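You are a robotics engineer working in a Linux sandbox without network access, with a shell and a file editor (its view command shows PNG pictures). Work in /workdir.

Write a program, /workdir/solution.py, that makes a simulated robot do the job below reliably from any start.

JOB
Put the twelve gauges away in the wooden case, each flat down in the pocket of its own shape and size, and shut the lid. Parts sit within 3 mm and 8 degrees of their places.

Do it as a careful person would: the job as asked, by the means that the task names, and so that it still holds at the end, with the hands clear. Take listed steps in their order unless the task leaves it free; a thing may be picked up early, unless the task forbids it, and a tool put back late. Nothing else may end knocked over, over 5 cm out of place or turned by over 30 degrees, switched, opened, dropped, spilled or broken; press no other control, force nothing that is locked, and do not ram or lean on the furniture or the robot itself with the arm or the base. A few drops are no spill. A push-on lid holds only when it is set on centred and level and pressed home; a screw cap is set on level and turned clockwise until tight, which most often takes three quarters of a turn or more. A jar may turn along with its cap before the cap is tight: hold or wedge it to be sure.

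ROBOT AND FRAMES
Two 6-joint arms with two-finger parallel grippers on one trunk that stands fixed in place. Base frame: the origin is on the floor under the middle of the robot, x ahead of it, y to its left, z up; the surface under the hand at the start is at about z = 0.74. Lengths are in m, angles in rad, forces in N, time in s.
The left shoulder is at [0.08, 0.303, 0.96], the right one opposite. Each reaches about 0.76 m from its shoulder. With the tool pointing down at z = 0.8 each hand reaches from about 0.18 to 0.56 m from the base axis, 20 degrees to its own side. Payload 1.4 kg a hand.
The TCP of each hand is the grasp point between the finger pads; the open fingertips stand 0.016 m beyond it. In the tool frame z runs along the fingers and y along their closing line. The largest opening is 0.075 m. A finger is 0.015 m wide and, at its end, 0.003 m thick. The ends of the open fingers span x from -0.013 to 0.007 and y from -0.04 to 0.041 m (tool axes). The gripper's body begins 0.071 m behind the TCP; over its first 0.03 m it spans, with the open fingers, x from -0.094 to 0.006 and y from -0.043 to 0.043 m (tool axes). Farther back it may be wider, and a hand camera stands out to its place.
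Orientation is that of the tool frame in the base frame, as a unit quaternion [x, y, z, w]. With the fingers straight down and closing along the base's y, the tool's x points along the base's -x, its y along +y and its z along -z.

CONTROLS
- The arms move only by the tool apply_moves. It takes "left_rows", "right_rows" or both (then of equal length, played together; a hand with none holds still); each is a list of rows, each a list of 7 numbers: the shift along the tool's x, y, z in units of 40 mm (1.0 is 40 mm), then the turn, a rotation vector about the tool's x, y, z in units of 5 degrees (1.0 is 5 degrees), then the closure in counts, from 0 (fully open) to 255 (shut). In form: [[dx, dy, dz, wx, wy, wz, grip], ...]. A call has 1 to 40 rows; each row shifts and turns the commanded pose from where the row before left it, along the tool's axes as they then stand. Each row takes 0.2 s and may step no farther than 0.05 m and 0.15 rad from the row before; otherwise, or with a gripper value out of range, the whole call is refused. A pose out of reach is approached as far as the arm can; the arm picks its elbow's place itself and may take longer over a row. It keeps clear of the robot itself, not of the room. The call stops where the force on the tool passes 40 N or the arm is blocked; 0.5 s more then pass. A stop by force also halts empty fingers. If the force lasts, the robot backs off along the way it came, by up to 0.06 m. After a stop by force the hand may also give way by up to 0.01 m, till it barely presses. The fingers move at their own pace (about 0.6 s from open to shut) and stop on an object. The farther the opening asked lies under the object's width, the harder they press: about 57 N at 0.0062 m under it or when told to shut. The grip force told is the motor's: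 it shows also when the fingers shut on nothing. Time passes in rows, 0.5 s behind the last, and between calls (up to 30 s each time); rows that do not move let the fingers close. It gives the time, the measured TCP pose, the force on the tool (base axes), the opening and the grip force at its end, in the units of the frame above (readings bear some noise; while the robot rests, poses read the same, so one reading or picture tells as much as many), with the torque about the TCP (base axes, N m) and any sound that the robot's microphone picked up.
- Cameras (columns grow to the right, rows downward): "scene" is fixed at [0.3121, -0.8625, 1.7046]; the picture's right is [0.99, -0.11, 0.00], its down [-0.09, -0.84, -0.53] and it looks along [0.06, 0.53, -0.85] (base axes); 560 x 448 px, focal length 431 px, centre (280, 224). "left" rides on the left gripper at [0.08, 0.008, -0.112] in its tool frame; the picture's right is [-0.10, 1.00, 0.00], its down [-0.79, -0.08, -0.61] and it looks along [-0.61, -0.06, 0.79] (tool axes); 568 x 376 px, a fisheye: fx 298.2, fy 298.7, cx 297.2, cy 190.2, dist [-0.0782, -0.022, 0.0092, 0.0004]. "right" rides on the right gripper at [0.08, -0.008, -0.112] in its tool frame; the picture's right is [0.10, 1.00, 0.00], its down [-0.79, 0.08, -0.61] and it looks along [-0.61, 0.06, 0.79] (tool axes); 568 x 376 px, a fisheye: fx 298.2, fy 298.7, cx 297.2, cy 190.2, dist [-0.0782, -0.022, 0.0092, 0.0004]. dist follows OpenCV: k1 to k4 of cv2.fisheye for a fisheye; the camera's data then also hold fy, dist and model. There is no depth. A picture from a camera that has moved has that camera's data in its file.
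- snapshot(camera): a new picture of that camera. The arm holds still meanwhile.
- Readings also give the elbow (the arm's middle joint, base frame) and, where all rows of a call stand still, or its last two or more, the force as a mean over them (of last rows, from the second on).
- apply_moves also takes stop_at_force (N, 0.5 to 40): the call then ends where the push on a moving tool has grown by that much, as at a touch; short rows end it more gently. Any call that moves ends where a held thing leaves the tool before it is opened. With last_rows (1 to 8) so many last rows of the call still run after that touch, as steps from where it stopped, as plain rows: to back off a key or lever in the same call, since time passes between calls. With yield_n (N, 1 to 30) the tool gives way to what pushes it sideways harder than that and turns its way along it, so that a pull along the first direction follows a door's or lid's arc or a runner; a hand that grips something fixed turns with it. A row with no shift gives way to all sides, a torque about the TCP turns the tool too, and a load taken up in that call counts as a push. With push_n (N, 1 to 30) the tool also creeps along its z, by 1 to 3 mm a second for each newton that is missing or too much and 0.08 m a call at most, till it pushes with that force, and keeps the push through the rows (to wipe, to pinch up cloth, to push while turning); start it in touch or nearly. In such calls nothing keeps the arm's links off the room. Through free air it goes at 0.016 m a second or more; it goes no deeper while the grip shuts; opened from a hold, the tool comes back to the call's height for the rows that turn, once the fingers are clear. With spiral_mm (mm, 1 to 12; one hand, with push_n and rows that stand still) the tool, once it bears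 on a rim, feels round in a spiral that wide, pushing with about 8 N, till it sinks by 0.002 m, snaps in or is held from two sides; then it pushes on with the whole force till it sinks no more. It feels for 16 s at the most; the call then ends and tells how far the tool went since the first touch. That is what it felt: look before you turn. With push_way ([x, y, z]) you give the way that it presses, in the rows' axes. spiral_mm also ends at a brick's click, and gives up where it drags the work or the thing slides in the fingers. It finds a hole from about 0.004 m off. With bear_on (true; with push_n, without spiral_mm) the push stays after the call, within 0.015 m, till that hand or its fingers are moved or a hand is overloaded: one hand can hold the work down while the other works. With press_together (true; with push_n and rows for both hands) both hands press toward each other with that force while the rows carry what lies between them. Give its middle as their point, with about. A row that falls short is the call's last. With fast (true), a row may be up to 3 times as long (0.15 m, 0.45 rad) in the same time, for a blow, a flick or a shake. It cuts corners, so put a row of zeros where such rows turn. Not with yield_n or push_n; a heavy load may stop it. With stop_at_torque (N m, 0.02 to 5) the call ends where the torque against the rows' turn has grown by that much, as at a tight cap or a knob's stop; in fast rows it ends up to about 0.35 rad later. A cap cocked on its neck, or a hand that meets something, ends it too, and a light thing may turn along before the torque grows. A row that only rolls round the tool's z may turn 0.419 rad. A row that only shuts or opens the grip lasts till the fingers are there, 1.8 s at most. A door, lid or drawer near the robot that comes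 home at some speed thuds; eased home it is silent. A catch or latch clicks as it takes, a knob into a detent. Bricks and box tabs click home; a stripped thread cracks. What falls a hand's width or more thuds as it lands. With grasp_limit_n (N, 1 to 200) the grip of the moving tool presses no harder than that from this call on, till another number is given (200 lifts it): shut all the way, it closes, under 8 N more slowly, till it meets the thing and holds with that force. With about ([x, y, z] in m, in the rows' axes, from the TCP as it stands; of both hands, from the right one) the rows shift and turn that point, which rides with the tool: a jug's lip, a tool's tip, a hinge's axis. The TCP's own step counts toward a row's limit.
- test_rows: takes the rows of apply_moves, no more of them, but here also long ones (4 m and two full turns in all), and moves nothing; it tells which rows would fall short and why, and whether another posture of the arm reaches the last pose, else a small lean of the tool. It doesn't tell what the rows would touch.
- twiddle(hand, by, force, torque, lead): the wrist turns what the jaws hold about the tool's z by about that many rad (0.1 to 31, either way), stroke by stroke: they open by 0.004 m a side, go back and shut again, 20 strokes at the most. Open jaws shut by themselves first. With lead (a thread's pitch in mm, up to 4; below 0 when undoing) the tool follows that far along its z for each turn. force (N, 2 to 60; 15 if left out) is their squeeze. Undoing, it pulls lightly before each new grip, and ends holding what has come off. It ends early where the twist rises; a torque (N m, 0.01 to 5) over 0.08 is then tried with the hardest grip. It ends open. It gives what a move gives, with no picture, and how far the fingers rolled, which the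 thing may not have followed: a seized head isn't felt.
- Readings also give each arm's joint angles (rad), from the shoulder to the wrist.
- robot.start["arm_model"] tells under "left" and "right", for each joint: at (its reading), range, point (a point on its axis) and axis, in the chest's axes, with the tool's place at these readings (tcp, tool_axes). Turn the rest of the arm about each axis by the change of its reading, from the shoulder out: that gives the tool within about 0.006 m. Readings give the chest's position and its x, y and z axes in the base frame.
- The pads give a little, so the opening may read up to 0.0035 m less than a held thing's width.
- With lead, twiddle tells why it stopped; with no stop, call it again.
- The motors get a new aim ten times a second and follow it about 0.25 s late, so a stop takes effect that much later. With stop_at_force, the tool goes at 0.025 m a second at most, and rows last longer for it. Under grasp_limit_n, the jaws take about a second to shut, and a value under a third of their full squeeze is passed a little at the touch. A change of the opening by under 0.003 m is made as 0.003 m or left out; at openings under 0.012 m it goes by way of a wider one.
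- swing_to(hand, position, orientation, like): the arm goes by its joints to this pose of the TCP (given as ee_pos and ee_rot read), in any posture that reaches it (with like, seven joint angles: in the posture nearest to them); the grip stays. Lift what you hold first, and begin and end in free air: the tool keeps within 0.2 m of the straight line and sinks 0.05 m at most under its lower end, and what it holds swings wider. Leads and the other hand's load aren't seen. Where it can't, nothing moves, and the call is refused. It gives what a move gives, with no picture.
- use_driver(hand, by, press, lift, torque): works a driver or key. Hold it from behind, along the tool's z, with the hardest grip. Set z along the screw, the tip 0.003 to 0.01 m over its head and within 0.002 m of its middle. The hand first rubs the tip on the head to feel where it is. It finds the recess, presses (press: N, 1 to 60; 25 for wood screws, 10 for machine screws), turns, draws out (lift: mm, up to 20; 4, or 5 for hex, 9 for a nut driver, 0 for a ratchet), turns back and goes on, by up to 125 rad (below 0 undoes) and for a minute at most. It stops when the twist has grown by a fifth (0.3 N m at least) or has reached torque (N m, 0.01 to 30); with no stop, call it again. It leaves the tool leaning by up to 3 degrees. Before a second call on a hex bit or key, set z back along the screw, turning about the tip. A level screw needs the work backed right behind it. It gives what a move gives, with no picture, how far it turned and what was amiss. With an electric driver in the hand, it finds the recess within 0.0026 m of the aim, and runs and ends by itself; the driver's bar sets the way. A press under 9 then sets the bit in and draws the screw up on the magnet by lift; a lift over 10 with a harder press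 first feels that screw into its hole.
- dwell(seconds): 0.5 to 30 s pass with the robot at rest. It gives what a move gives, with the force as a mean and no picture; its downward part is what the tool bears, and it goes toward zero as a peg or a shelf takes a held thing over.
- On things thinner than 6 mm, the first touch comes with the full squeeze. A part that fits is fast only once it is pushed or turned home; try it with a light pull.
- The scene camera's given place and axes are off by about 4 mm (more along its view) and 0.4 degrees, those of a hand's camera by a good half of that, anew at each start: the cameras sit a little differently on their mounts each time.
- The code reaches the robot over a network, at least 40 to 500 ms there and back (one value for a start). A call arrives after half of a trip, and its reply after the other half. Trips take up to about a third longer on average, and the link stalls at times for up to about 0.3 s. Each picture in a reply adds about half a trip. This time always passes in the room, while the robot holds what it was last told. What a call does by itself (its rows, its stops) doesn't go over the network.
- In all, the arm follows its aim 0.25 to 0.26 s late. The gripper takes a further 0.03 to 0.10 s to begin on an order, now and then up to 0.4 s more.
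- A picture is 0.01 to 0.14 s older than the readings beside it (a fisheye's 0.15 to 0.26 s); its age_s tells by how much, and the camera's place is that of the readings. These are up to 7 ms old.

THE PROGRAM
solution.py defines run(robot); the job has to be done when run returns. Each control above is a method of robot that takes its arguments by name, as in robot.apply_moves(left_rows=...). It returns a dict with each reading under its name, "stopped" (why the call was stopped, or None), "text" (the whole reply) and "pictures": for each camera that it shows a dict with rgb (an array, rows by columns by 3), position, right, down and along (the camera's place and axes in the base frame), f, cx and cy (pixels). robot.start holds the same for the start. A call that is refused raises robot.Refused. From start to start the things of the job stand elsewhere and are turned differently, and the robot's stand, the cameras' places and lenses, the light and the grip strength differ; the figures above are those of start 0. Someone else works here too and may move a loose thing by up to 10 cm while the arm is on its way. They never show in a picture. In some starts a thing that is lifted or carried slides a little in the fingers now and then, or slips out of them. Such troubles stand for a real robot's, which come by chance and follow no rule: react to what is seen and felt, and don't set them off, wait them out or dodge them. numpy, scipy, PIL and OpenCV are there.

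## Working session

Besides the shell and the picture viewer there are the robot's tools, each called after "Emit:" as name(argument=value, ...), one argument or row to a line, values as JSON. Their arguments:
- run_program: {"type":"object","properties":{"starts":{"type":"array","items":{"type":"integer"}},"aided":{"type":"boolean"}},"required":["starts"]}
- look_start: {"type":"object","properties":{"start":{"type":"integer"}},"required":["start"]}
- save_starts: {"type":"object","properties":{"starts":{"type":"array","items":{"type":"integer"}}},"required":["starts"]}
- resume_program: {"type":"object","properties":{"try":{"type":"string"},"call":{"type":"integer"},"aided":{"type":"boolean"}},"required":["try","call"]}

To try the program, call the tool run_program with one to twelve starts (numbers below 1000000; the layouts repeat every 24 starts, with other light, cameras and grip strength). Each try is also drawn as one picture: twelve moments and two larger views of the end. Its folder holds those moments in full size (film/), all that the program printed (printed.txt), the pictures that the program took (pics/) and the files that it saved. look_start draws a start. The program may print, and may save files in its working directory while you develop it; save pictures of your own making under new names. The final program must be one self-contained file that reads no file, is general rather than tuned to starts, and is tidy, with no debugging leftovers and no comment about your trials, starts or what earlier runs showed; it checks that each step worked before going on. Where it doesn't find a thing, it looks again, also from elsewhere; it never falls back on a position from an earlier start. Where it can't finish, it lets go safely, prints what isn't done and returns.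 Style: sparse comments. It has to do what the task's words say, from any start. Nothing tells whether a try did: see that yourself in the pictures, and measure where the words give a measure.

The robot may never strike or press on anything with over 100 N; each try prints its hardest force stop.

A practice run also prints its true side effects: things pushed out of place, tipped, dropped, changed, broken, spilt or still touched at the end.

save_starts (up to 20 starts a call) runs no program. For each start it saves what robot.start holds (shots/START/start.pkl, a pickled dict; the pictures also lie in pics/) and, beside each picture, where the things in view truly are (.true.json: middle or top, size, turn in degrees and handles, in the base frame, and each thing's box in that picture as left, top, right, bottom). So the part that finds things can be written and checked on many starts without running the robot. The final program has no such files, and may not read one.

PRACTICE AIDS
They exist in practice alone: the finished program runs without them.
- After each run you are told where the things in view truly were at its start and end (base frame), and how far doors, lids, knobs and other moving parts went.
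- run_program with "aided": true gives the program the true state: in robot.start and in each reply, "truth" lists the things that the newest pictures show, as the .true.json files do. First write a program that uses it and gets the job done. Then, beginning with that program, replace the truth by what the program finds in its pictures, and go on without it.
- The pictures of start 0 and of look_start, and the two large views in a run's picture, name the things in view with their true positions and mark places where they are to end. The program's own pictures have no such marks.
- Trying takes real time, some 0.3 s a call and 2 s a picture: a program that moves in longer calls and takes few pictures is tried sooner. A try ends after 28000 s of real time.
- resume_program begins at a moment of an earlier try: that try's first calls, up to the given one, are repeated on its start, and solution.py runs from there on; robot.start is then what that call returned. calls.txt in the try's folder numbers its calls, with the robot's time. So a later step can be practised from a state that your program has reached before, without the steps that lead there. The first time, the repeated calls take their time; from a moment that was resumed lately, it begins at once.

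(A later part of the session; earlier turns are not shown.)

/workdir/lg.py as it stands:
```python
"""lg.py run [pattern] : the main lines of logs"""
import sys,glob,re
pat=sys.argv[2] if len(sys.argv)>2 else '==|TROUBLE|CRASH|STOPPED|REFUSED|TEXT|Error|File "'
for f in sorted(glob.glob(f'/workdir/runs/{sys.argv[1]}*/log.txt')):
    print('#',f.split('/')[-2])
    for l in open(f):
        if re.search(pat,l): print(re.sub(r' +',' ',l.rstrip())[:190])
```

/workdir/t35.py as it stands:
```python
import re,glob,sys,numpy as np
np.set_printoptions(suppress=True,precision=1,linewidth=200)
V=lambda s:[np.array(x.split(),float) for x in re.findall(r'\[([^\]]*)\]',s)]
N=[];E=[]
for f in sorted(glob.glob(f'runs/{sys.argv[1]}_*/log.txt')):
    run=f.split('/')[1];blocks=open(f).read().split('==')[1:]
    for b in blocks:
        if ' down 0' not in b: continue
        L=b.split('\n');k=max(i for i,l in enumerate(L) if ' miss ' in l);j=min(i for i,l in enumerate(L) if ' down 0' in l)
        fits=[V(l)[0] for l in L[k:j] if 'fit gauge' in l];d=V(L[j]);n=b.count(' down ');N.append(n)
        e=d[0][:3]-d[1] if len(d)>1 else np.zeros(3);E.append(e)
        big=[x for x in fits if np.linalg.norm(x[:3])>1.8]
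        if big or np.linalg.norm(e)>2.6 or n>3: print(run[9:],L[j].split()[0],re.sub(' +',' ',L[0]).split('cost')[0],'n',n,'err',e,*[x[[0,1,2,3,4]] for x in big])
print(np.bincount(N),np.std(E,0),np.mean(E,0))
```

Emit:
run_program(
  starts=[4,6,9,11,15,43,45,23,1,17],
  aided=true,
)

```text
start 4: the program ran to its end; ended at 1433 s after 672 calls; force stops 0; side effects: none; picture: runs/016_start4/film.png
truly, at the start (base frame, m): gauge case middle [0.547, -0.07, 0.756], turned 177.0 degrees; long gauge block middle [0.364, 0.267, 0.752], turned -45.0 degrees; medium gauge block middle [0.319, -0.096, 0.752], turned 10.0 degrees; short gauge block middle [0.469, 0.221, 0.752], turned -94.0 degrees; vee block middle [0.371, -0.353, 0.754], turned 35.0 degrees; large ring gauge middle [0.67, -0.278, 0.752], turned -140.0 degrees; medium ring gauge middle [0.316, 0.178, 0.752], turned -27.0 degrees; small ring gauge middle [0.461, -0.291, 0.752], turned -172.0 degrees; hexagon gauge middle [0.574, 0.19, 0.752], turned 164.0 degrees; angle gauge middle [0.549, -0.347, 0.752], turned -133.0 degrees; large master sphere middle [0.657, 0.148, 0.761], turned 65.0 degrees; medium master sphere middle [0.418, 0.45, 0.757], turned 179.0 degrees; small master sphere middle [0.423, 0.16, 0.754], turned -37.0 degrees; gauge case lid middle [0.538, -0.241, 0.863], turned to 112.0 degrees (shut 0.0, open 112.0); sphere rest middle [0.58, 0.316, 0.746], turned -90.0 degrees
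truly, at the end (base frame, m): gauge case middle [0.524, -0.075, 0.756], turned 167.0 degrees; long gauge block middle [0.646, -0.035, 0.772], turned -14.0 degrees; medium gauge block middle [0.561, -0.014, 0.772], turned 166.0 degrees; short gauge block middle [0.497, 0.001, 0.772], turned -13.0 degrees; vee block middle [0.426, 0.014, 0.774], turned 167.0 degrees; large ring gauge middle [0.635, -0.096, 0.772], turned -123.0 degrees; medium ring gauge middle [0.551, -0.077, 0.772], turned 154.0 degrees; small ring gauge middle [0.482, -0.06, 0.772], turned 66.0 degrees; hexagon gauge middle [0.412, -0.049, 0.772], turned 167.0 degrees; angle gauge middle [0.397, -0.113, 0.772], turned 167.0 degrees; large master sphere middle [0.617, -0.167, 0.78], turned -7.0 degrees; medium master sphere middle [0.545, -0.151, 0.778], turned 87.0 degrees; small master sphere middle [0.475, -0.133, 0.776], turned 7.0 degrees; sphere rest middle [0.58, 0.316, 0.746], turned -90.0 degrees
truly, parts that move: gauge case lid turns from 0 (shut) to 112 (open) degrees: 112 at the start, -0 to 112 on the way, -0 at the end
All twelve gauges are in their pockets and the lid is shut.

start 6: the program ran to its end; ended at 1122 s after 455 calls; force stops 0; side effects: none; picture: runs/016_start6/film.png
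truly, at the start (base frame, m): gauge case middle [0.395, 0.063, 0.756], turned -99.0 degrees; long gauge block middle [0.42, 0.317, 0.752], turned 89.0 degrees; medium gauge block middle [0.45, -0.315, 0.752], turned 85.0 degrees; short gauge block middle [0.299, 0.558, 0.752], turned 132.0 degrees; vee block middle [0.251, -0.246, 0.754], turned -178.0 degrees; large ring gauge middle [0.575, -0.106, 0.752], turned 171.0 degrees; medium ring gauge middle [0.527, 0.497, 0.752], turned 4.0 degrees; small ring gauge middle [0.338, -0.297, 0.752], turned 28.0 degrees; hexagon gauge middle [0.283, 0.43, 0.752], turned -128.0 degrees; angle gauge middle [0.271, -0.172, 0.752], turned 41.0 degrees; large master sphere middle [0.349, 0.452, 0.761], turned 92.0 degrees; medium master sphere middle [0.43, 0.507, 0.757], turned 116.0 degrees; small master sphere middle [0.59, 0.374, 0.754], turned -64.0 degrees; sphere rest middle [0.48, 0.366, 0.746], turned -90.0 degrees; gauge case lid middle [0.564, 0.037, 0.863], turned to 112.0 degrees (shut 0.0, open 112.0)
truly, at the end (base frame, m): gauge case middle [0.395, 0.062, 0.756], turned -99.0 degrees; long gauge block middle [0.344, 0.18, 0.772], turned 82.0 degrees; medium gauge block middle [0.332, 0.095, 0.772], turned 81.0 degrees; short gauge block middle [0.321, 0.028, 0.772], turned 82.0 degrees; vee block middle [0.314, -0.043, 0.774], turned -98.0 degrees; large ring gauge middle [0.407, 0.174, 0.772], turned 146.0 degrees; medium ring gauge middle [0.394, 0.089, 0.772], turned 10.0 degrees; small ring gauge middle [0.383, 0.017, 0.772], turned 140.0 degrees; hexagon gauge middle [0.379, -0.052, 0.772], turned 81.0 degrees; angle gauge middle [0.443, -0.062, 0.772], turned -98.0 degrees; large master sphere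 middle [0.478, 0.164, 0.78], turned -51.0 degrees; medium master sphere middle [0.467, 0.087, 0.778], turned -28.0 degrees; small master sphere middle [0.458, 0.017, 0.776], turned -87.0 degrees; sphere rest middle [0.48, 0.366, 0.746], turned -90.0 degrees; gauge case lid middle [0.395, 0.063, 0.798], turned to -0.0 degrees (shut 0.0, open 112.0)
truly, parts that move: gauge case lid turns from 0 (shut) to 112 (open) degrees: 112 at the start, -0 to 112 on the way, -0 at the end
All twelve gauges are in their pockets and the lid is shut.

start 9: the program ran to its end; ended at 1016 s after 454 calls; force stops 0; side effects: none; picture: runs/016_start9/film.png
truly, at the start (base frame, m): gauge case middle [0.49, -0.124, 0.756], turned -104.0 degrees; long gauge block middle [0.239, 0.026, 0.752], turned 116.0 degrees; medium gauge block middle [0.196, -0.256, 0.752], turned -78.0 degrees; short gauge block middle [0.177, 0.17, 0.752], turned 96.0 degrees; vee block middle [0.213, -0.052, 0.754], turned -146.0 degrees; large ring gauge middle [0.266, -0.54, 0.752], turned -71.0 degrees; medium ring gauge middle [0.242, 0.191, 0.752], turned -110.0 degrees; small ring gauge middle [0.24, -0.437, 0.752], turned 29.0 degrees; hexagon gauge middle [0.55, 0.163, 0.752], turned 130.0 degrees; angle gauge middle [0.394, -0.423, 0.752], turned -7.0 degrees; large master sphere middle [0.341, 0.197, 0.761], turned -41.0 degrees; medium master sphere middle [0.503, 0.267, 0.757], turned 136.0 degrees; small master sphere middle [0.224, 0.295, 0.754], turned 17.0 degrees; sphere rest middle [0.43, 0.216, 0.746], turned -90.0 degrees
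truly, at the end (base frame, m): gauge case middle [0.49, -0.124, 0.756], turned -104.0 degrees; long gauge block middle [0.451, -0.002, 0.772], turned 76.0 degrees; medium gauge block middle [0.43, -0.085, 0.772], turned 76.0 degrees; short gauge block middle [0.413, -0.15, 0.772], turned 75.0 degrees; vee block middle [0.4, -0.22, 0.774], turned -104.0 degrees; large ring gauge middle [0.514, -0.013, 0.772], turned -100.0 degrees; medium ring gauge middle [0.492, -0.097, 0.772], turned 26.0 degrees; small ring gauge middle [0.474, -0.167, 0.772], turned 135.0 degrees; hexagon gauge middle [0.461, -0.236, 0.772], turned 136.0 degrees; angle gauge middle [0.525, -0.252, 0.772], turned -104.0 degrees; large master sphere middle [0.583, -0.031, 0.78], turned -64.0 degrees; medium master sphere middle [0.566, -0.107, 0.778], turned 80.0 degrees; small master sphere middle [0.548, -0.176, 0.776], turned 27.0 degrees; sphere rest middle [0.43, 0.216, 0.746], turned -90.0 degrees; gauge case lid middle [0.49, -0.124, 0.798], turned to -0.0 degrees (shut 0.0, open 112.0)
truly, parts that move: gauge case lid turns from 0 (shut) to 112 (open) degrees: 112 at the start, -0 to 112 on the way, -0 at the end
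All twelve gauges are in their pockets and the lid is shut.

start 11: the program ran to its end; ended at 1239 s after 486 calls; force stops 6, the hardest at 40 N; side effects: none; picture: runs/016_start11/film.png
truly, at the start (base frame, m): gauge case middle [0.381, -0.102, 0.756], turned -83.0 degrees; long gauge block middle [0.289, 0.244, 0.752], turned 114.0 degrees; medium gauge block middle [0.348, -0.336, 0.752], turned 51.0 degrees; short gauge block middle [0.408, 0.12, 0.752], turned -175.0 degrees; vee block middle [0.404, -0.443, 0.754], turned 32.0 degrees; large ring gauge middle [0.672, -0.369, 0.752], turned -88.0 degrees; medium ring gauge middle [0.416, 0.233, 0.752], turned 53.0 degrees; small ring gauge middle [0.582, -0.152, 0.752], turned 16.0 degrees; hexagon gauge middle [0.636, 0.286, 0.752], turned 178.0 degrees; angle gauge middle [0.274, -0.393, 0.752], turned -93.0 degrees; large master sphere middle [0.294, 0.128, 0.761], turned -74.0 degrees; medium master sphere middle [0.616, 0.034, 0.757], turned -153.0 degrees; small master sphere middle [0.476, 0.338, 0.754], turned -72.0 degrees; gauge case lid middle [0.551, -0.082, 0.863], turned to 112.0 degrees (shut 0.0, open 112.0); sphere rest middle [0.53, 0.216, 0.746], turned -90.0 degrees
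truly, at the end (base frame, m): gauge case middle [0.381, -0.102, 0.756], turned -83.0 degrees; long gauge block middle [0.301, -0.002, 0.772], turned 97.0 degrees; medium gauge block middle [0.311, -0.088, 0.772], turned 96.0 degrees; short gauge block middle [0.319, -0.154, 0.772], turned 97.0 degrees; vee block middle [0.331, -0.225, 0.774], turned 97.0 degrees; large ring gauge middle [0.363, 0.01, 0.772], turned -37.0 degrees; medium ring gauge middle [0.373, -0.076, 0.772], turned -65.0 degrees; small ring gauge middle [0.381, -0.148, 0.772], turned 158.0 degrees; hexagon gauge middle [0.395, -0.217, 0.772], turned 156.0 degrees; angle gauge middle [0.461, -0.209, 0.772], turned -83.0 degrees; large master sphere middle [0.435, 0.018, 0.78], turned -127.0 degrees; medium master sphere middle [0.443, -0.057, 0.778], turned 119.0 degrees; small master sphere middle [0.453, -0.13, 0.776], turned -128.0 degrees; gauge case lid middle [0.381, -0.102, 0.798], turned to -0.0 degrees (shut 0.0, open 112.0); sphere rest middle [0.53, 0.216, 0.746], turned -90.0 degrees
truly, parts that move: gauge case lid turns from 0 (shut) to 112 (open) degrees: 112 at the start, -0 to 112 on the way, -0 at the end
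All twelve gauges are in their pockets and the lid is shut.

start 15: the program ran to its end; ended at 1174 s after 561 calls; force stops 0; side effects: none; picture: runs/016_start15/film.png
truly, at the start (base frame, m): gauge case middle [0.54, -0.149, 0.756], turned -76.0 degrees; long gauge block middle [0.341, 0.07, 0.752], turned 133.0 degrees; medium gauge block middle [0.558, -0.44, 0.752], turned 180.0 degrees; short gauge block middle [0.499, 0.255, 0.752], turned -19.0 degrees; vee block middle [0.334, -0.105, 0.754], turned 23.0 degrees; large ring gauge middle [0.337, -0.511, 0.752], turned 161.0 degrees; medium ring gauge middle [0.336, -0.022, 0.752], turned 21.0 degrees; small ring gauge middle [0.53, -0.56, 0.752], turned -108.0 degrees; hexagon gauge middle [0.354, 0.181, 0.752], turned -66.0 degrees; angle gauge middle [0.349, -0.257, 0.752], turned -150.0 degrees; large master sphere middle [0.64, 0.297, 0.761], turned 75.0 degrees; medium master sphere middle [0.737, 0.174, 0.757], turned 121.0 degrees; small master sphere middle [0.479, 0.081, 0.754], turned -96.0 degrees; display unit middle [0.467, 0.712, 0.762], turned -94.0 degrees; test ball middle [0.541, 0.712, 0.764], turned -90.0 degrees
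truly, at the end (base frame, m): gauge case middle [0.537, -0.153, 0.756], turned -77.0 degrees; long gauge block middle [0.448, -0.063, 0.772], turned 103.0 degrees; medium gauge block middle [0.467, -0.146, 0.772], turned 102.0 degrees; short gauge block middle [0.481, -0.212, 0.772], turned -78.0 degrees; vee block middle [0.501, -0.28, 0.774], turned -78.0 degrees; large ring gauge middle [0.509, -0.045, 0.772], turned -21.0 degrees; medium ring gauge middle [0.527, -0.13, 0.772], turned 93.0 degrees; small ring gauge middle [0.542, -0.199, 0.772], turned -51.0 degrees; hexagon gauge middle [0.562, -0.266, 0.772], turned 103.0 degrees; angle gauge middle [0.626, -0.252, 0.772], turned -77.0 degrees; large master sphere middle [0.58, -0.03, 0.78], turned 42.0 degrees; medium master sphere middle [0.597, -0.103, 0.778], turned 64.0 degrees; small master sphere middle [0.61, -0.173, 0.776], turned 20.0 degrees; gauge case lid middle [0.537, -0.153, 0.798], turned to -0.0 degrees (shut 0.0, open 112.0)
truly, parts that move: gauge case lid turns from 0 (shut) to 112 (open) degrees: 112 at the start, -0 to 112 on the way, -0 at the end
All twelve gauges are in their pockets and the lid is shut.

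start 43: the program ran to its end; ended at 298 s after 124 calls; force stops 0; side effects: none; picture: runs/016_start43/film.png
truly, at the start (base frame, m): gauge case middle [0.638, -0.335, 0.756], turned 96.0 degrees; long gauge block middle [0.335, 0.094, 0.752], turned -91.0 degrees; medium gauge block middle [0.532, -0.611, 0.752], turned 103.0 degrees; short gauge block middle [0.397, 0.056, 0.752], turned -38.0 degrees; vee block middle [0.363, -0.26, 0.754], turned 36.0 degrees; large ring gauge middle [0.455, -0.461, 0.752], turned -83.0 degrees; medium ring gauge middle [0.46, -0.051, 0.752], turned -76.0 degrees; small ring gauge middle [0.37, -0.694, 0.752], turned -89.0 degrees; hexagon gauge middle [0.352, -0.13, 0.752], turned -128.0 degrees; angle gauge middle [0.393, -0.587, 0.752], turned -142.0 degrees; large master sphere middle [0.533, 0.143, 0.761], turned 13.0 degrees; medium master sphere middle [0.713, 0.049, 0.757], turned 134.0 degrees; small master sphere middle [0.436, 0.145, 0.754], turned -115.0 degrees; gauge case lid middle [0.468, -0.353, 0.863], turned to 112.0 degrees (shut 0.0, open 112.0); display unit middle [0.467, 0.562, 0.762], turned -94.0 degrees; test ball middle [0.541, 0.562, 0.764], turned -90.0 degrees
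truly, at the end (base frame, m): gauge case middle [0.638, -0.335, 0.756], turned 96.0 degrees; long gauge block middle [0.717, -0.436, 0.772], turned -84.0 degrees; medium gauge block middle [0.497, -0.65, 0.752], turned 111.0 degrees; short gauge block middle [0.397, 0.056, 0.752], turned -38.0 degrees; vee block middle [0.363, -0.26, 0.754], turned 36.0 degrees; large ring gauge middle [0.353, -0.018, 0.752], turned 82.0 degrees; medium ring gauge middle [0.46, -0.051, 0.752], turned -76.0 degrees; small ring gauge middle [0.37, -0.694, 0.752], turned -89.0 degrees; hexagon gauge middle [0.352, -0.13, 0.752], turned -128.0 degrees; angle gauge middle [0.393, -0.587, 0.752], turned -142.0 degrees; large master sphere middle [0.533, 0.143, 0.761], turned 13.0 degrees; medium master sphere middle [0.713, 0.049, 0.757], turned 134.0 degrees; small master sphere middle [0.436, 0.145, 0.754], turned -115.0 degrees; gauge case lid middle [0.468, -0.353, 0.863], turned to 112.0 degrees (shut 0.0, open 112.0)
truly, parts that move: gauge case lid turns from 0 (shut) to 112 (open) degrees: 112 at the start, 46.8 to 112 on the way, 112 at the end
CRASH 1

start 45: the program ran to its end; ended at 1961 s after 839 calls; force stops 0; side effects: none; picture: runs/016_start45/film.png
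truly, at the start (base frame, m): gauge case middle [0.634, -0.007, 0.756], turned 175.0 degrees; long gauge block middle [0.393, 0.223, 0.752], turned 4.0 degrees; medium gauge block middle [0.53, -0.173, 0.752], turned 145.0 degrees; short gauge block middle [0.393, 0.291, 0.752], turned 15.0 degrees; vee block middle [0.456, -0.346, 0.754], turned -52.0 degrees; large ring gauge middle [0.605, -0.339, 0.752], turned -177.0 degrees; medium ring gauge middle [0.547, 0.431, 0.752], turned -99.0 degrees; small ring gauge middle [0.329, -0.271, 0.752], turned -161.0 degrees; hexagon gauge middle [0.337, 0.362, 0.752], turned -177.0 degrees; angle gauge middle [0.332, -0.154, 0.752], turned -23.0 degrees; large master sphere middle [0.48, 0.315, 0.761], turned 97.0 degrees; medium master sphere middle [0.473, 0.392, 0.757], turned -25.0 degrees; small master sphere middle [0.334, 0.155, 0.754], turned -37.0 degrees; sphere rest middle [0.58, 0.266, 0.746], turned -90.0 degrees; gauge case lid middle [0.618, -0.177, 0.863], turned to 112.0 degrees (shut 0.0, open 112.0)
truly, at the end (base frame, m): gauge case middle [0.626, -0.006, 0.756], turned 176.0 degrees; long gauge block middle [0.737, 0.055, 0.772], turned -4.0 degrees; medium gauge block middle [0.652, 0.061, 0.772], turned 176.0 degrees; short gauge block middle [0.585, 0.065, 0.772], turned -4.0 degrees; vee block middle [0.515, 0.066, 0.774], turned -4.0 degrees; large ring gauge middle [0.737, -0.008, 0.772], turned -132.0 degrees; medium ring gauge middle [0.651, -0.002, 0.772], turned -149.0 degrees; small ring gauge middle [0.58, 0.003, 0.772], turned 163.0 degrees; hexagon gauge middle [0.51, 0.002, 0.772], turned 116.0 degrees; angle gauge middle [0.504, -0.064, 0.772], turned 176.0 degrees; large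 master sphere middle [0.733, -0.082, 0.78], turned 41.0 degrees; medium master sphere middle [0.658, -0.076, 0.778], turned -146.0 degrees; small master sphere middle [0.586, -0.072, 0.776], turned 152.0 degrees; sphere rest middle [0.58, 0.266, 0.746], turned -90.0 degrees
truly, parts that move: gauge case lid turns from 0 (shut) to 112 (open) degrees: 112 at the start, -0 to 112 on the way, -0 at the end
All twelve gauges are in their pockets and the lid is shut.

start 23: the program ran to its end; ended at 1006 s after 460 calls; force stops 0; side effects: none; picture: runs/016_start23/film.png
truly, at the start (base frame, m): gauge case middle [0.455, -0.088, 0.756], turned -89.0 degrees; long gauge block middle [0.627, 0.39, 0.752], turned 13.0 degrees; medium gauge block middle [0.737, -0.168, 0.752], turned 10.0 degrees; short gauge block middle [0.334, 0.168, 0.752], turned 44.0 degrees; vee block middle [0.46, -0.393, 0.754], turned 77.0 degrees; large ring gauge middle [0.625, -0.41, 0.752], turned 137.0 degrees; medium ring gauge middle [0.434, 0.277, 0.752], turned 117.0 degrees; small ring gauge middle [0.407, -0.545, 0.752], turned 49.0 degrees; hexagon gauge middle [0.391, 0.406, 0.752], turned -152.0 degrees; angle gauge middle [0.356, -0.4, 0.752], turned 69.0 degrees; large master sphere middle [0.532, 0.195, 0.773], turned 154.0 degrees; medium master sphere middle [0.719, 0.113, 0.757], turned 117.0 degrees; small master sphere middle [0.553, 0.369, 0.754], turned 140.0 degrees; sphere rest middle [0.541, 0.209, 0.746], turned -106.0 degrees; gauge case lid middle [0.626, -0.085, 0.863], turned to 112.0 degrees (shut 0.0, open 112.0)
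truly, at the end (base frame, m): gauge case middle [0.456, -0.088, 0.756], turned -89.0 degrees; long gauge block middle [0.385, 0.019, 0.772], turned -89.0 degrees; medium gauge block middle [0.387, -0.068, 0.772], turned 91.0 degrees; short gauge block middle [0.388, -0.134, 0.772], turned -89.0 degrees; vee block middle [0.394, -0.206, 0.774], turned 91.0 degrees; large ring gauge middle [0.448, 0.024, 0.772], turned -161.0 degrees; medium ring gauge middle [0.451, -0.062, 0.772], turned 165.0 degrees; small ring gauge middle [0.452, -0.134, 0.772], turned 112.0 degrees; hexagon gauge middle [0.458, -0.204, 0.772], turned 150.0 degrees; angle gauge middle [0.523, -0.204, 0.772], turned -89.0 degrees; large master sphere middle [0.521, 0.025, 0.78], turned 33.0 degrees; medium master sphere middle [0.523, -0.05, 0.778], turned 101.0 degrees; small master sphere middle [0.525, -0.124, 0.776], turned -163.0 degrees; sphere rest middle [0.541, 0.209, 0.746], turned -106.0 degrees; gauge case lid middle [0.455, -0.088, 0.798], turned to -0.0 degrees (shut 0.0, open 112.0)
truly, parts that move: gauge case lid turns from 0 (shut) to 112 (open) degrees: 112 at the start, -0 to 112 on the way, -0 at the end
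All twelve gauges are in their pockets and the lid is shut.

start 1: the program ran to its end; ended at 977 s after 439 calls; force stops 0; side effects: none; picture: runs/016_start1/film.png
truly, at the start (base frame, m): gauge case middle [0.462, 0.073, 0.756], turned -90.0 degrees; long gauge block middle [0.311, 0.181, 0.752], turned 41.0 degrees; medium gauge block middle [0.563, -0.139, 0.752], turned -25.0 degrees; short gauge block middle [0.509, 0.52, 0.752], turned 86.0 degrees; vee block middle [0.389, -0.206, 0.754], turned -105.0 degrees; large ring gauge middle [0.455, -0.334, 0.752], turned -34.0 degrees; medium ring gauge middle [0.372, 0.332, 0.752], turned -133.0 degrees; small ring gauge middle [0.364, -0.376, 0.752], turned -15.0 degrees; hexagon gauge middle [0.507, 0.286, 0.752], turned -163.0 degrees; angle gauge middle [0.33, -0.161, 0.752], turned -67.0 degrees; large master sphere middle [0.345, 0.479, 0.761], turned -143.0 degrees; medium master sphere middle [0.657, 0.231, 0.766], turned -83.0 degrees; small master sphere middle [0.487, 0.37, 0.754], turned 88.0 degrees; sphere rest middle [0.642, 0.291, 0.746], turned -76.0 degrees
truly, at the end (base frame, m): gauge case middle [0.462, 0.073, 0.756], turned -90.0 degrees; long gauge block middle [0.395, 0.182, 0.772], turned -90.0 degrees; medium gauge block middle [0.395, 0.096, 0.772], turned -90.0 degrees; short gauge block middle [0.394, 0.028, 0.772], turned 89.0 degrees; vee block middle [0.398, -0.043, 0.774], turned -91.0 degrees; large ring gauge middle [0.458, 0.185, 0.772], turned 90.0 degrees; medium ring gauge middle [0.458, 0.099, 0.772], turned 137.0 degrees; small ring gauge middle [0.456, 0.027, 0.772], turned -60.0 degrees; hexagon gauge middle [0.462, -0.043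, 0.772], turned 150.0 degrees; angle gauge middle [0.527, -0.045, 0.772], turned -90.0 degrees; large master sphere middle [0.53, 0.184, 0.78], turned 81.0 degrees; medium master sphere middle [0.531, 0.11, 0.778], turned -108.0 degrees; small master sphere middle [0.531, 0.036, 0.776], turned -62.0 degrees; gauge case lid middle [0.462, 0.073, 0.798], turned to -0.0 degrees (shut 0.0, open 112.0)
truly, parts that move: gauge case lid turns from 0 (shut) to 112 (open) degrees: 112 at the start, -0 to 112 on the way, -0 at the end
All twelve gauges are in their pockets and the lid is shut.

start 17: the program ran to its end; ended at 1198 s after 561 calls; force stops 0; side effects: none; picture: runs/016_start17/film.png
truly, at the start (base frame, m): gauge case middle [0.524, -0.091, 0.756], turned -167.0 degrees; long gauge block middle [0.631, 0.341, 0.752], turned 93.0 degrees; medium gauge block middle [0.611, -0.346, 0.752], turned 82.0 degrees; short gauge block middle [0.474, 0.319, 0.752], turned -7.0 degrees; vee block middle [0.328, -0.296, 0.754], turned 115.0 degrees; large ring gauge middle [0.441, -0.374, 0.752], turned -62.0 degrees; medium ring gauge middle [0.408, 0.135, 0.752], turned -167.0 degrees; small ring gauge middle [0.453, -0.456, 0.752], turned -77.0 degrees; hexagon gauge middle [0.323, 0.169, 0.752], turned -163.0 degrees; angle gauge middle [0.332, -0.528, 0.752], turned 136.0 degrees; large master sphere middle [0.372, 0.311, 0.761], turned 168.0 degrees; medium master sphere middle [0.491, 0.131, 0.757], turned -130.0 degrees; small master sphere middle [0.653, 0.186, 0.754], turned -123.0 degrees; gauge case lid middle [0.563, -0.258, 0.863], turned to 112.0 degrees (shut 0.0, open 112.0); sphere rest middle [0.58, 0.216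, 0.746], turned -90.0 degrees
truly, at the end (base frame, m): gauge case middle [0.524, -0.091, 0.756], turned -167.0 degrees; long gauge block middle [0.614, 0.0, 0.772], turned 13.0 degrees; medium gauge block middle [0.529, -0.019, 0.772], turned 13.0 degrees; short gauge block middle [0.465, -0.036, 0.772], turned 13.0 degrees; vee block middle [0.396, -0.055, 0.774], turned -166.0 degrees; large ring gauge middle [0.632, -0.06, 0.772], turned -109.0 degrees; medium ring gauge middle [0.548, -0.08, 0.772], turned 176.0 degrees; small ring gauge middle [0.477, -0.097, 0.772], turned -124.0 degrees; hexagon gauge middle [0.41, -0.117, 0.772], turned 14.0 degrees; angle gauge middle [0.425, -0.182, 0.772], turned -166.0 degrees; large master sphere middle [0.649, -0.131, 0.78], turned 120.0 degrees; medium master sphere middle [0.574, -0.15, 0.778], turned -55.0 degrees; small master sphere middle [0.505, -0.166, 0.776], turned -154.0 degrees; gauge case lid middle [0.524, -0.09, 0.798], turned to -0.0 degrees (shut 0.0, open 112.0)
truly, parts that move: gauge case lid turns from 0 (shut) to 112 (open) degrees: 112 at the start, -0 to 112 on the way, -0 at the end
All twelve gauges are in their pockets and the lid is shut.
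```

```bash
cd /workdir && ls && wc -l src/*.py && tail -40 runs/016_start43/log.txt | cut -c1-260
```

```text
build.py
dev
dv.py
e1.py
e2.py
e3.py
e4.py
e5.py
e6.py
ed.py
gv.py
ld.py
lg.py
lib.py
lv.py
mock.out
mock.py
mon.sh
mont.py
o1
o2
pics
plot.py
runs
seg.sh
shots
sid.py
solution.py
src
src_ctx4
src_ctx6a
start0
t1.py
t10.py
t10lib.py
t11.py
t12.py
t13.py
t14.py
t15.py
t16.py
t17.py
t18.py
t19.py
t2.py
t20.py
t21.py
t22.py
t23.py
t24.py
t25.py
t26.py
t27.py
t28.py
t29.py
t3.py
t30.py
t31.py
t32.py
t33.py
t34.py
t35.py
t36.py
t37.py
t38.py
t39.py
t4.py
t40.py
t41.py
t42.py
t43.py
t44.py
t45.py
t46.py
t47.py
t5.py
t6.py
t7.py
t8.py
t9.py
tv.py
v
   202 src/a_geometry.py
   160 src/b_kinematics.py
   113 src/c_belief.py
   354 src/d_vision.py
   157 src/d_vision2.py
   370 src/e_scene.py
   236 src/f_arm.py
   389 src/g_handling.py
   260 src/h_case.py
   313 src/i_job.py
  2554 total
 297.4 CRASH Traceback (most recent call last):
  File "solution.py", line 2643, in run
    try: _run(Spy(robot))
         ~~~~^^^^^^^^^^^^
  File "solution.py", line 2566, in run
    job.work()
    ~~~~~~~~^^
  File "solution.py", line 2536, in work
    self.fill()
    ~~~~~~~~~^^
  File "solution.py", line 2529, in fill
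    self.attempt(lambda: self.stow(self.order), 20)
    ~~~~~~~~~~~~^^^^^^^^^^^^^^^^^^^^^^^^^^^^^^^^^^^
  File "solution.py", line 2493, in attempt
    return step()
  File "solution.py", line 2529, in <lambda>
    self.attempt(lambda: self.stow(self.order), 20)
                         ~~~~~~~~~^^^^^^^^^^^^
  File "solution.py", line 2509, in stow
    self.hands.search()
    ~~~~~~~~~~~~~~~~~^^
  File "solution.py", line 1746, in search
    self.find_lost(gauge, [place] * 2)
    ~~~~~~~~~~~~~~^^^^^^^^^^^^^^^^^^^^
  File "solution.py", line 1736, in find_lost
    pose = scene.seek(self.look_at(spot), gauge, spot)
  File "solution.py", line 1251, in seek
    fit = self.gauge_fitter(picture, gauge, pose)(2 * self.leeway(gauge, pose), (7, 5, 3, 2, 1.5))
  File "solution.py", line 778, in fit_edges
    found, clarity, visible = find_steps(picture, mask, edges, pixels, normals, spans, reach)
                              ~~~~~~~~~~^^^^^^^^^^^^^^^^^^^^^^^^^^^^^^^^^^^^^^^^^^^^^^^^^^^^^
  File "solution.py", line 733, in find_steps
    colour = sample(picture.rgb, spots).mean(2)
             ~~~~~~^^^^^^^^^^^^^^^^^^^^
  File "solution.py", line 505, in sample
    table = pixels.reshape(len(pixels), -1, 2).astype(np.float32)
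            ~~~~~~~~~~~~~~^^^^^^^^^^^^^^^^^^^^
ValueError: cannot reshape array of size 0 into shape (0,newaxis,2)

 297.4 == end 1 111.9917142802829 cpu 41 mem 197/2554 extra 0 !sr 19mm 1deg
```

```bash
cd /workdir && python3 lg.py 016 'TROUBLE|STOPPED|CRASH|REFUSED' | cut -c1-220 | head -120; python3 t35.py 016 | tail -8
```

```text
# 016_start1
 82.3 TROUBLE out of reach @prepare>clear_the_way>swing>stroke>slide>follow>send
 374.1 TROUBLE the hexagon gauge is not where it was @<lambda>>stow>transfer>pick>take
 582.6 STOPPED call 255 stopped in row 5 (left hand): the held thing left the tool; the commanded pose is now the measured one
 583.4 TROUBLE stopped in row 5 (left hand): the held thing left the tool; the comman @<lambda>>stow>transfer>pick>take>follow>send
 970.0 TROUBLE out of reach @<lambda>>swing>stroke>slide>follow>send
# 016_start11
 95.6 TROUBLE out of reach @prepare>clear_the_way>swing>stroke>lead>follow>send
 679.3 TROUBLE something holds the hand up @<lambda>>stow>transfer>pick>take>close_in
 931.3 STOPPED call 372 stopped in row 17 (left hand): the force on the tool passed its limit at 40 N (the readings are from after the stop); the commanded pose is now the measured one
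 932.5 TROUBLE stopped in row 17 (left hand): the force on the tool passed its limit @<lambda>>stow>transfer>pick>take>close_in>approach>send
 950.3 STOPPED call 379 stopped in row 32 (left hand): the force on the tool passed its limit at 40 N (the readings are from after the stop); the commanded pose is now the measured one
 951.4 TROUBLE stopped in row 32 (left hand): the force on the tool passed its limit @<lambda>>stow>transfer>pick>take>close_in>approach>send
1038.8 STOPPED call 412 stopped in row 12 (left hand): the force on the tool passed its limit at 40 N (the readings are from after the stop); the commanded pose is now the measured one
1040.0 TROUBLE stopped in row 12 (left hand): the force on the tool passed its limit @<lambda>>stow>transfer>pick>take>close_in>approach>send
1058.0 STOPPED call 419 stopped in row 34 (left hand): the force on the tool passed its limit at 40 N (the readings are from after the stop); the commanded pose is now the measured one
1059.1 TROUBLE stopped in row 34 (left hand): the force on the tool passed its limit @<lambda>>stow>transfer>pick>take>close_in>approach>send
1075.7 STOPPED call 426 stopped in row 23 (left hand): the force on the tool passed its limit at 40 N (the readings are from after the stop); the commanded pose is now the measured one
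1076.9 TROUBLE stopped in row 23 (left hand): the force on the tool passed its limit @<lambda>>stow>transfer>pick>take>close_in>approach>send
1120.2 STOPPED call 446 stopped in row 2 (left hand): the force on the tool passed its limit at 40 N (the readings are from after the stop); the commanded pose is now the measured one
# 016_start15
 377.1 TROUBLE the medium master sphere is not to be seen @<lambda>>stow>transfer>pick>take
 394.3 TROUBLE the medium master sphere is not where it was @<lambda>>stow>transfer>pick>take
 587.9 STOPPED call 277 stopped in row 7 (right hand): the held thing left the tool; the commanded pose is now the measured one
 588.8 TROUBLE stopped in row 7 (right hand): the held thing left the tool; the comma @<lambda>>stow>transfer>pick>take>follow>send
 984.0 TROUBLE the hand does not get to its place @<lambda>>stow>transfer>pick>take>close_in
1023.5 TROUBLE the hand does not get to its place @<lambda>>stow>transfer>pick>take>close_in
# 016_start17
 338.2 TROUBLE the hand does not get to its place @<lambda>>stow>transfer>pick>take>close_in
 413.6 TROUBLE the large ring gauge is not where it was @<lambda>>stow>transfer>pick>take
 641.3 TROUBLE the hand does not get to its place @<lambda>>stow>transfer>pick>take>close_in
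# 016_start23
# 016_start4
 642.2 STOPPED call 286 stopped in row 6 (right hand): the held thing left the tool; the commanded pose is now the measured one
 643.0 TROUBLE stopped in row 6 (right hand): the held thing left the tool; the comma @<lambda>>stow>transfer>pick>take>follow>send
 989.0 TROUBLE out of reach @<lambda>>stow>transfer>pick>take>close_in>approach>send
# 016_start43
 284.9 TROUBLE the medium gauge block is not to be seen @<lambda>>stow>transfer>pick>take
 297.4 CRASH Traceback (most recent call last):
# 016_start45
 119.0 TROUBLE the medium gauge block is not where it was @prepare>clear_the_way>transfer>pick>take
 247.2 STOPPED call 80 stopped in row 7 (left hand): the arm was blocked; the commanded pose is now the measured one
 252.0 STOPPED call 82 stopped in row 13 (left hand): the arm was blocked; the commanded pose is now the measured one
 646.2 STOPPED call 264 stopped in row 10 (left hand): the arm was blocked; the commanded pose is now the measured one
 651.5 STOPPED call 266 stopped in row 15 (left hand): the arm was blocked; the commanded pose is now the measured one
 656.5 STOPPED call 268 stopped in row 14 (left hand): the arm was blocked; the commanded pose is now the measured one
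 661.2 STOPPED call 270 stopped in row 12 (left hand): the arm was blocked; the commanded pose is now the measured one
 687.8 STOPPED call 287 stopped in row 9 (left hand): the arm was blocked; the commanded pose is now the measured one
 695.2 STOPPED call 290 stopped in row 8 (left hand): the arm was blocked; the commanded pose is now the measured one
 700.0 STOPPED call 292 stopped in row 13 (left hand): the arm was blocked; the commanded pose is now the measured one
 704.7 STOPPED call 294 stopped in row 12 (left hand): the arm was blocked; the commanded pose is now the measured one
1188.0 TROUBLE the hexagon gauge does not go into its pocket @<lambda>>stow>transfer>insert
1380.1 TROUBLE the hexagon gauge does not go into its pocket @<lambda>>stow>transfer>insert
1770.3 TROUBLE the hexagon gauge does not go into its pocket @<lambda>>stow>transfer>insert
# 016_start6
 151.3 TROUBLE out of reach @prepare>clear_the_way>swing>stroke>lead>follow>send
 858.5 TROUBLE the small master sphere is not where it was @<lambda>>stow>transfer>pick>take
# 016_start9
 383.0 TROUBLE the long gauge block is not to be seen @<lambda>>stow>transfer>pick>take
45 1850.0  hexagon gauge right tilt -12  n 1 err [1.  0.2 1. ] [  1.7  -0.7   2.9 -11.1 -19.1] [ 0.6 -0.3  1.7  2.4  4.9]
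6 375.8  large ring gauge left tilt -20  n 1 err [ 1.7 -1.4 -3.6]
6 434.3  angle gauge left tilt 8  n 1 err [ 3.  -1.1 -2.2]
6 674.0  vee block right tilt -16  n 1 err [ 0.1 -0.1 -0.8] [  0.9   0.4  -2.6  -6.4 -35.7]
6 729.3  short gauge block left tilt -8  n 1 err [-0.6 -1.  -2.7] [ 0.4  1.4  2.1 35.4  0.1]
6 1047.4  large master sphere left tilt 0  n 1 err [ 2.3  0.2 -3.4] [-1.4  0.4  3.7 -0.  -0.1] [-1.   0.4  3.1 -0.1 -0.2]
9 774.4  short gauge block right tilt -12  n 1 err [-1.5 -0.7 -2.1]
[ 0 97 10  1  0  0  0  1  0  0  0  3] [1.3 1.1 1.5] [-0.1 -0.1 -0.8]
```

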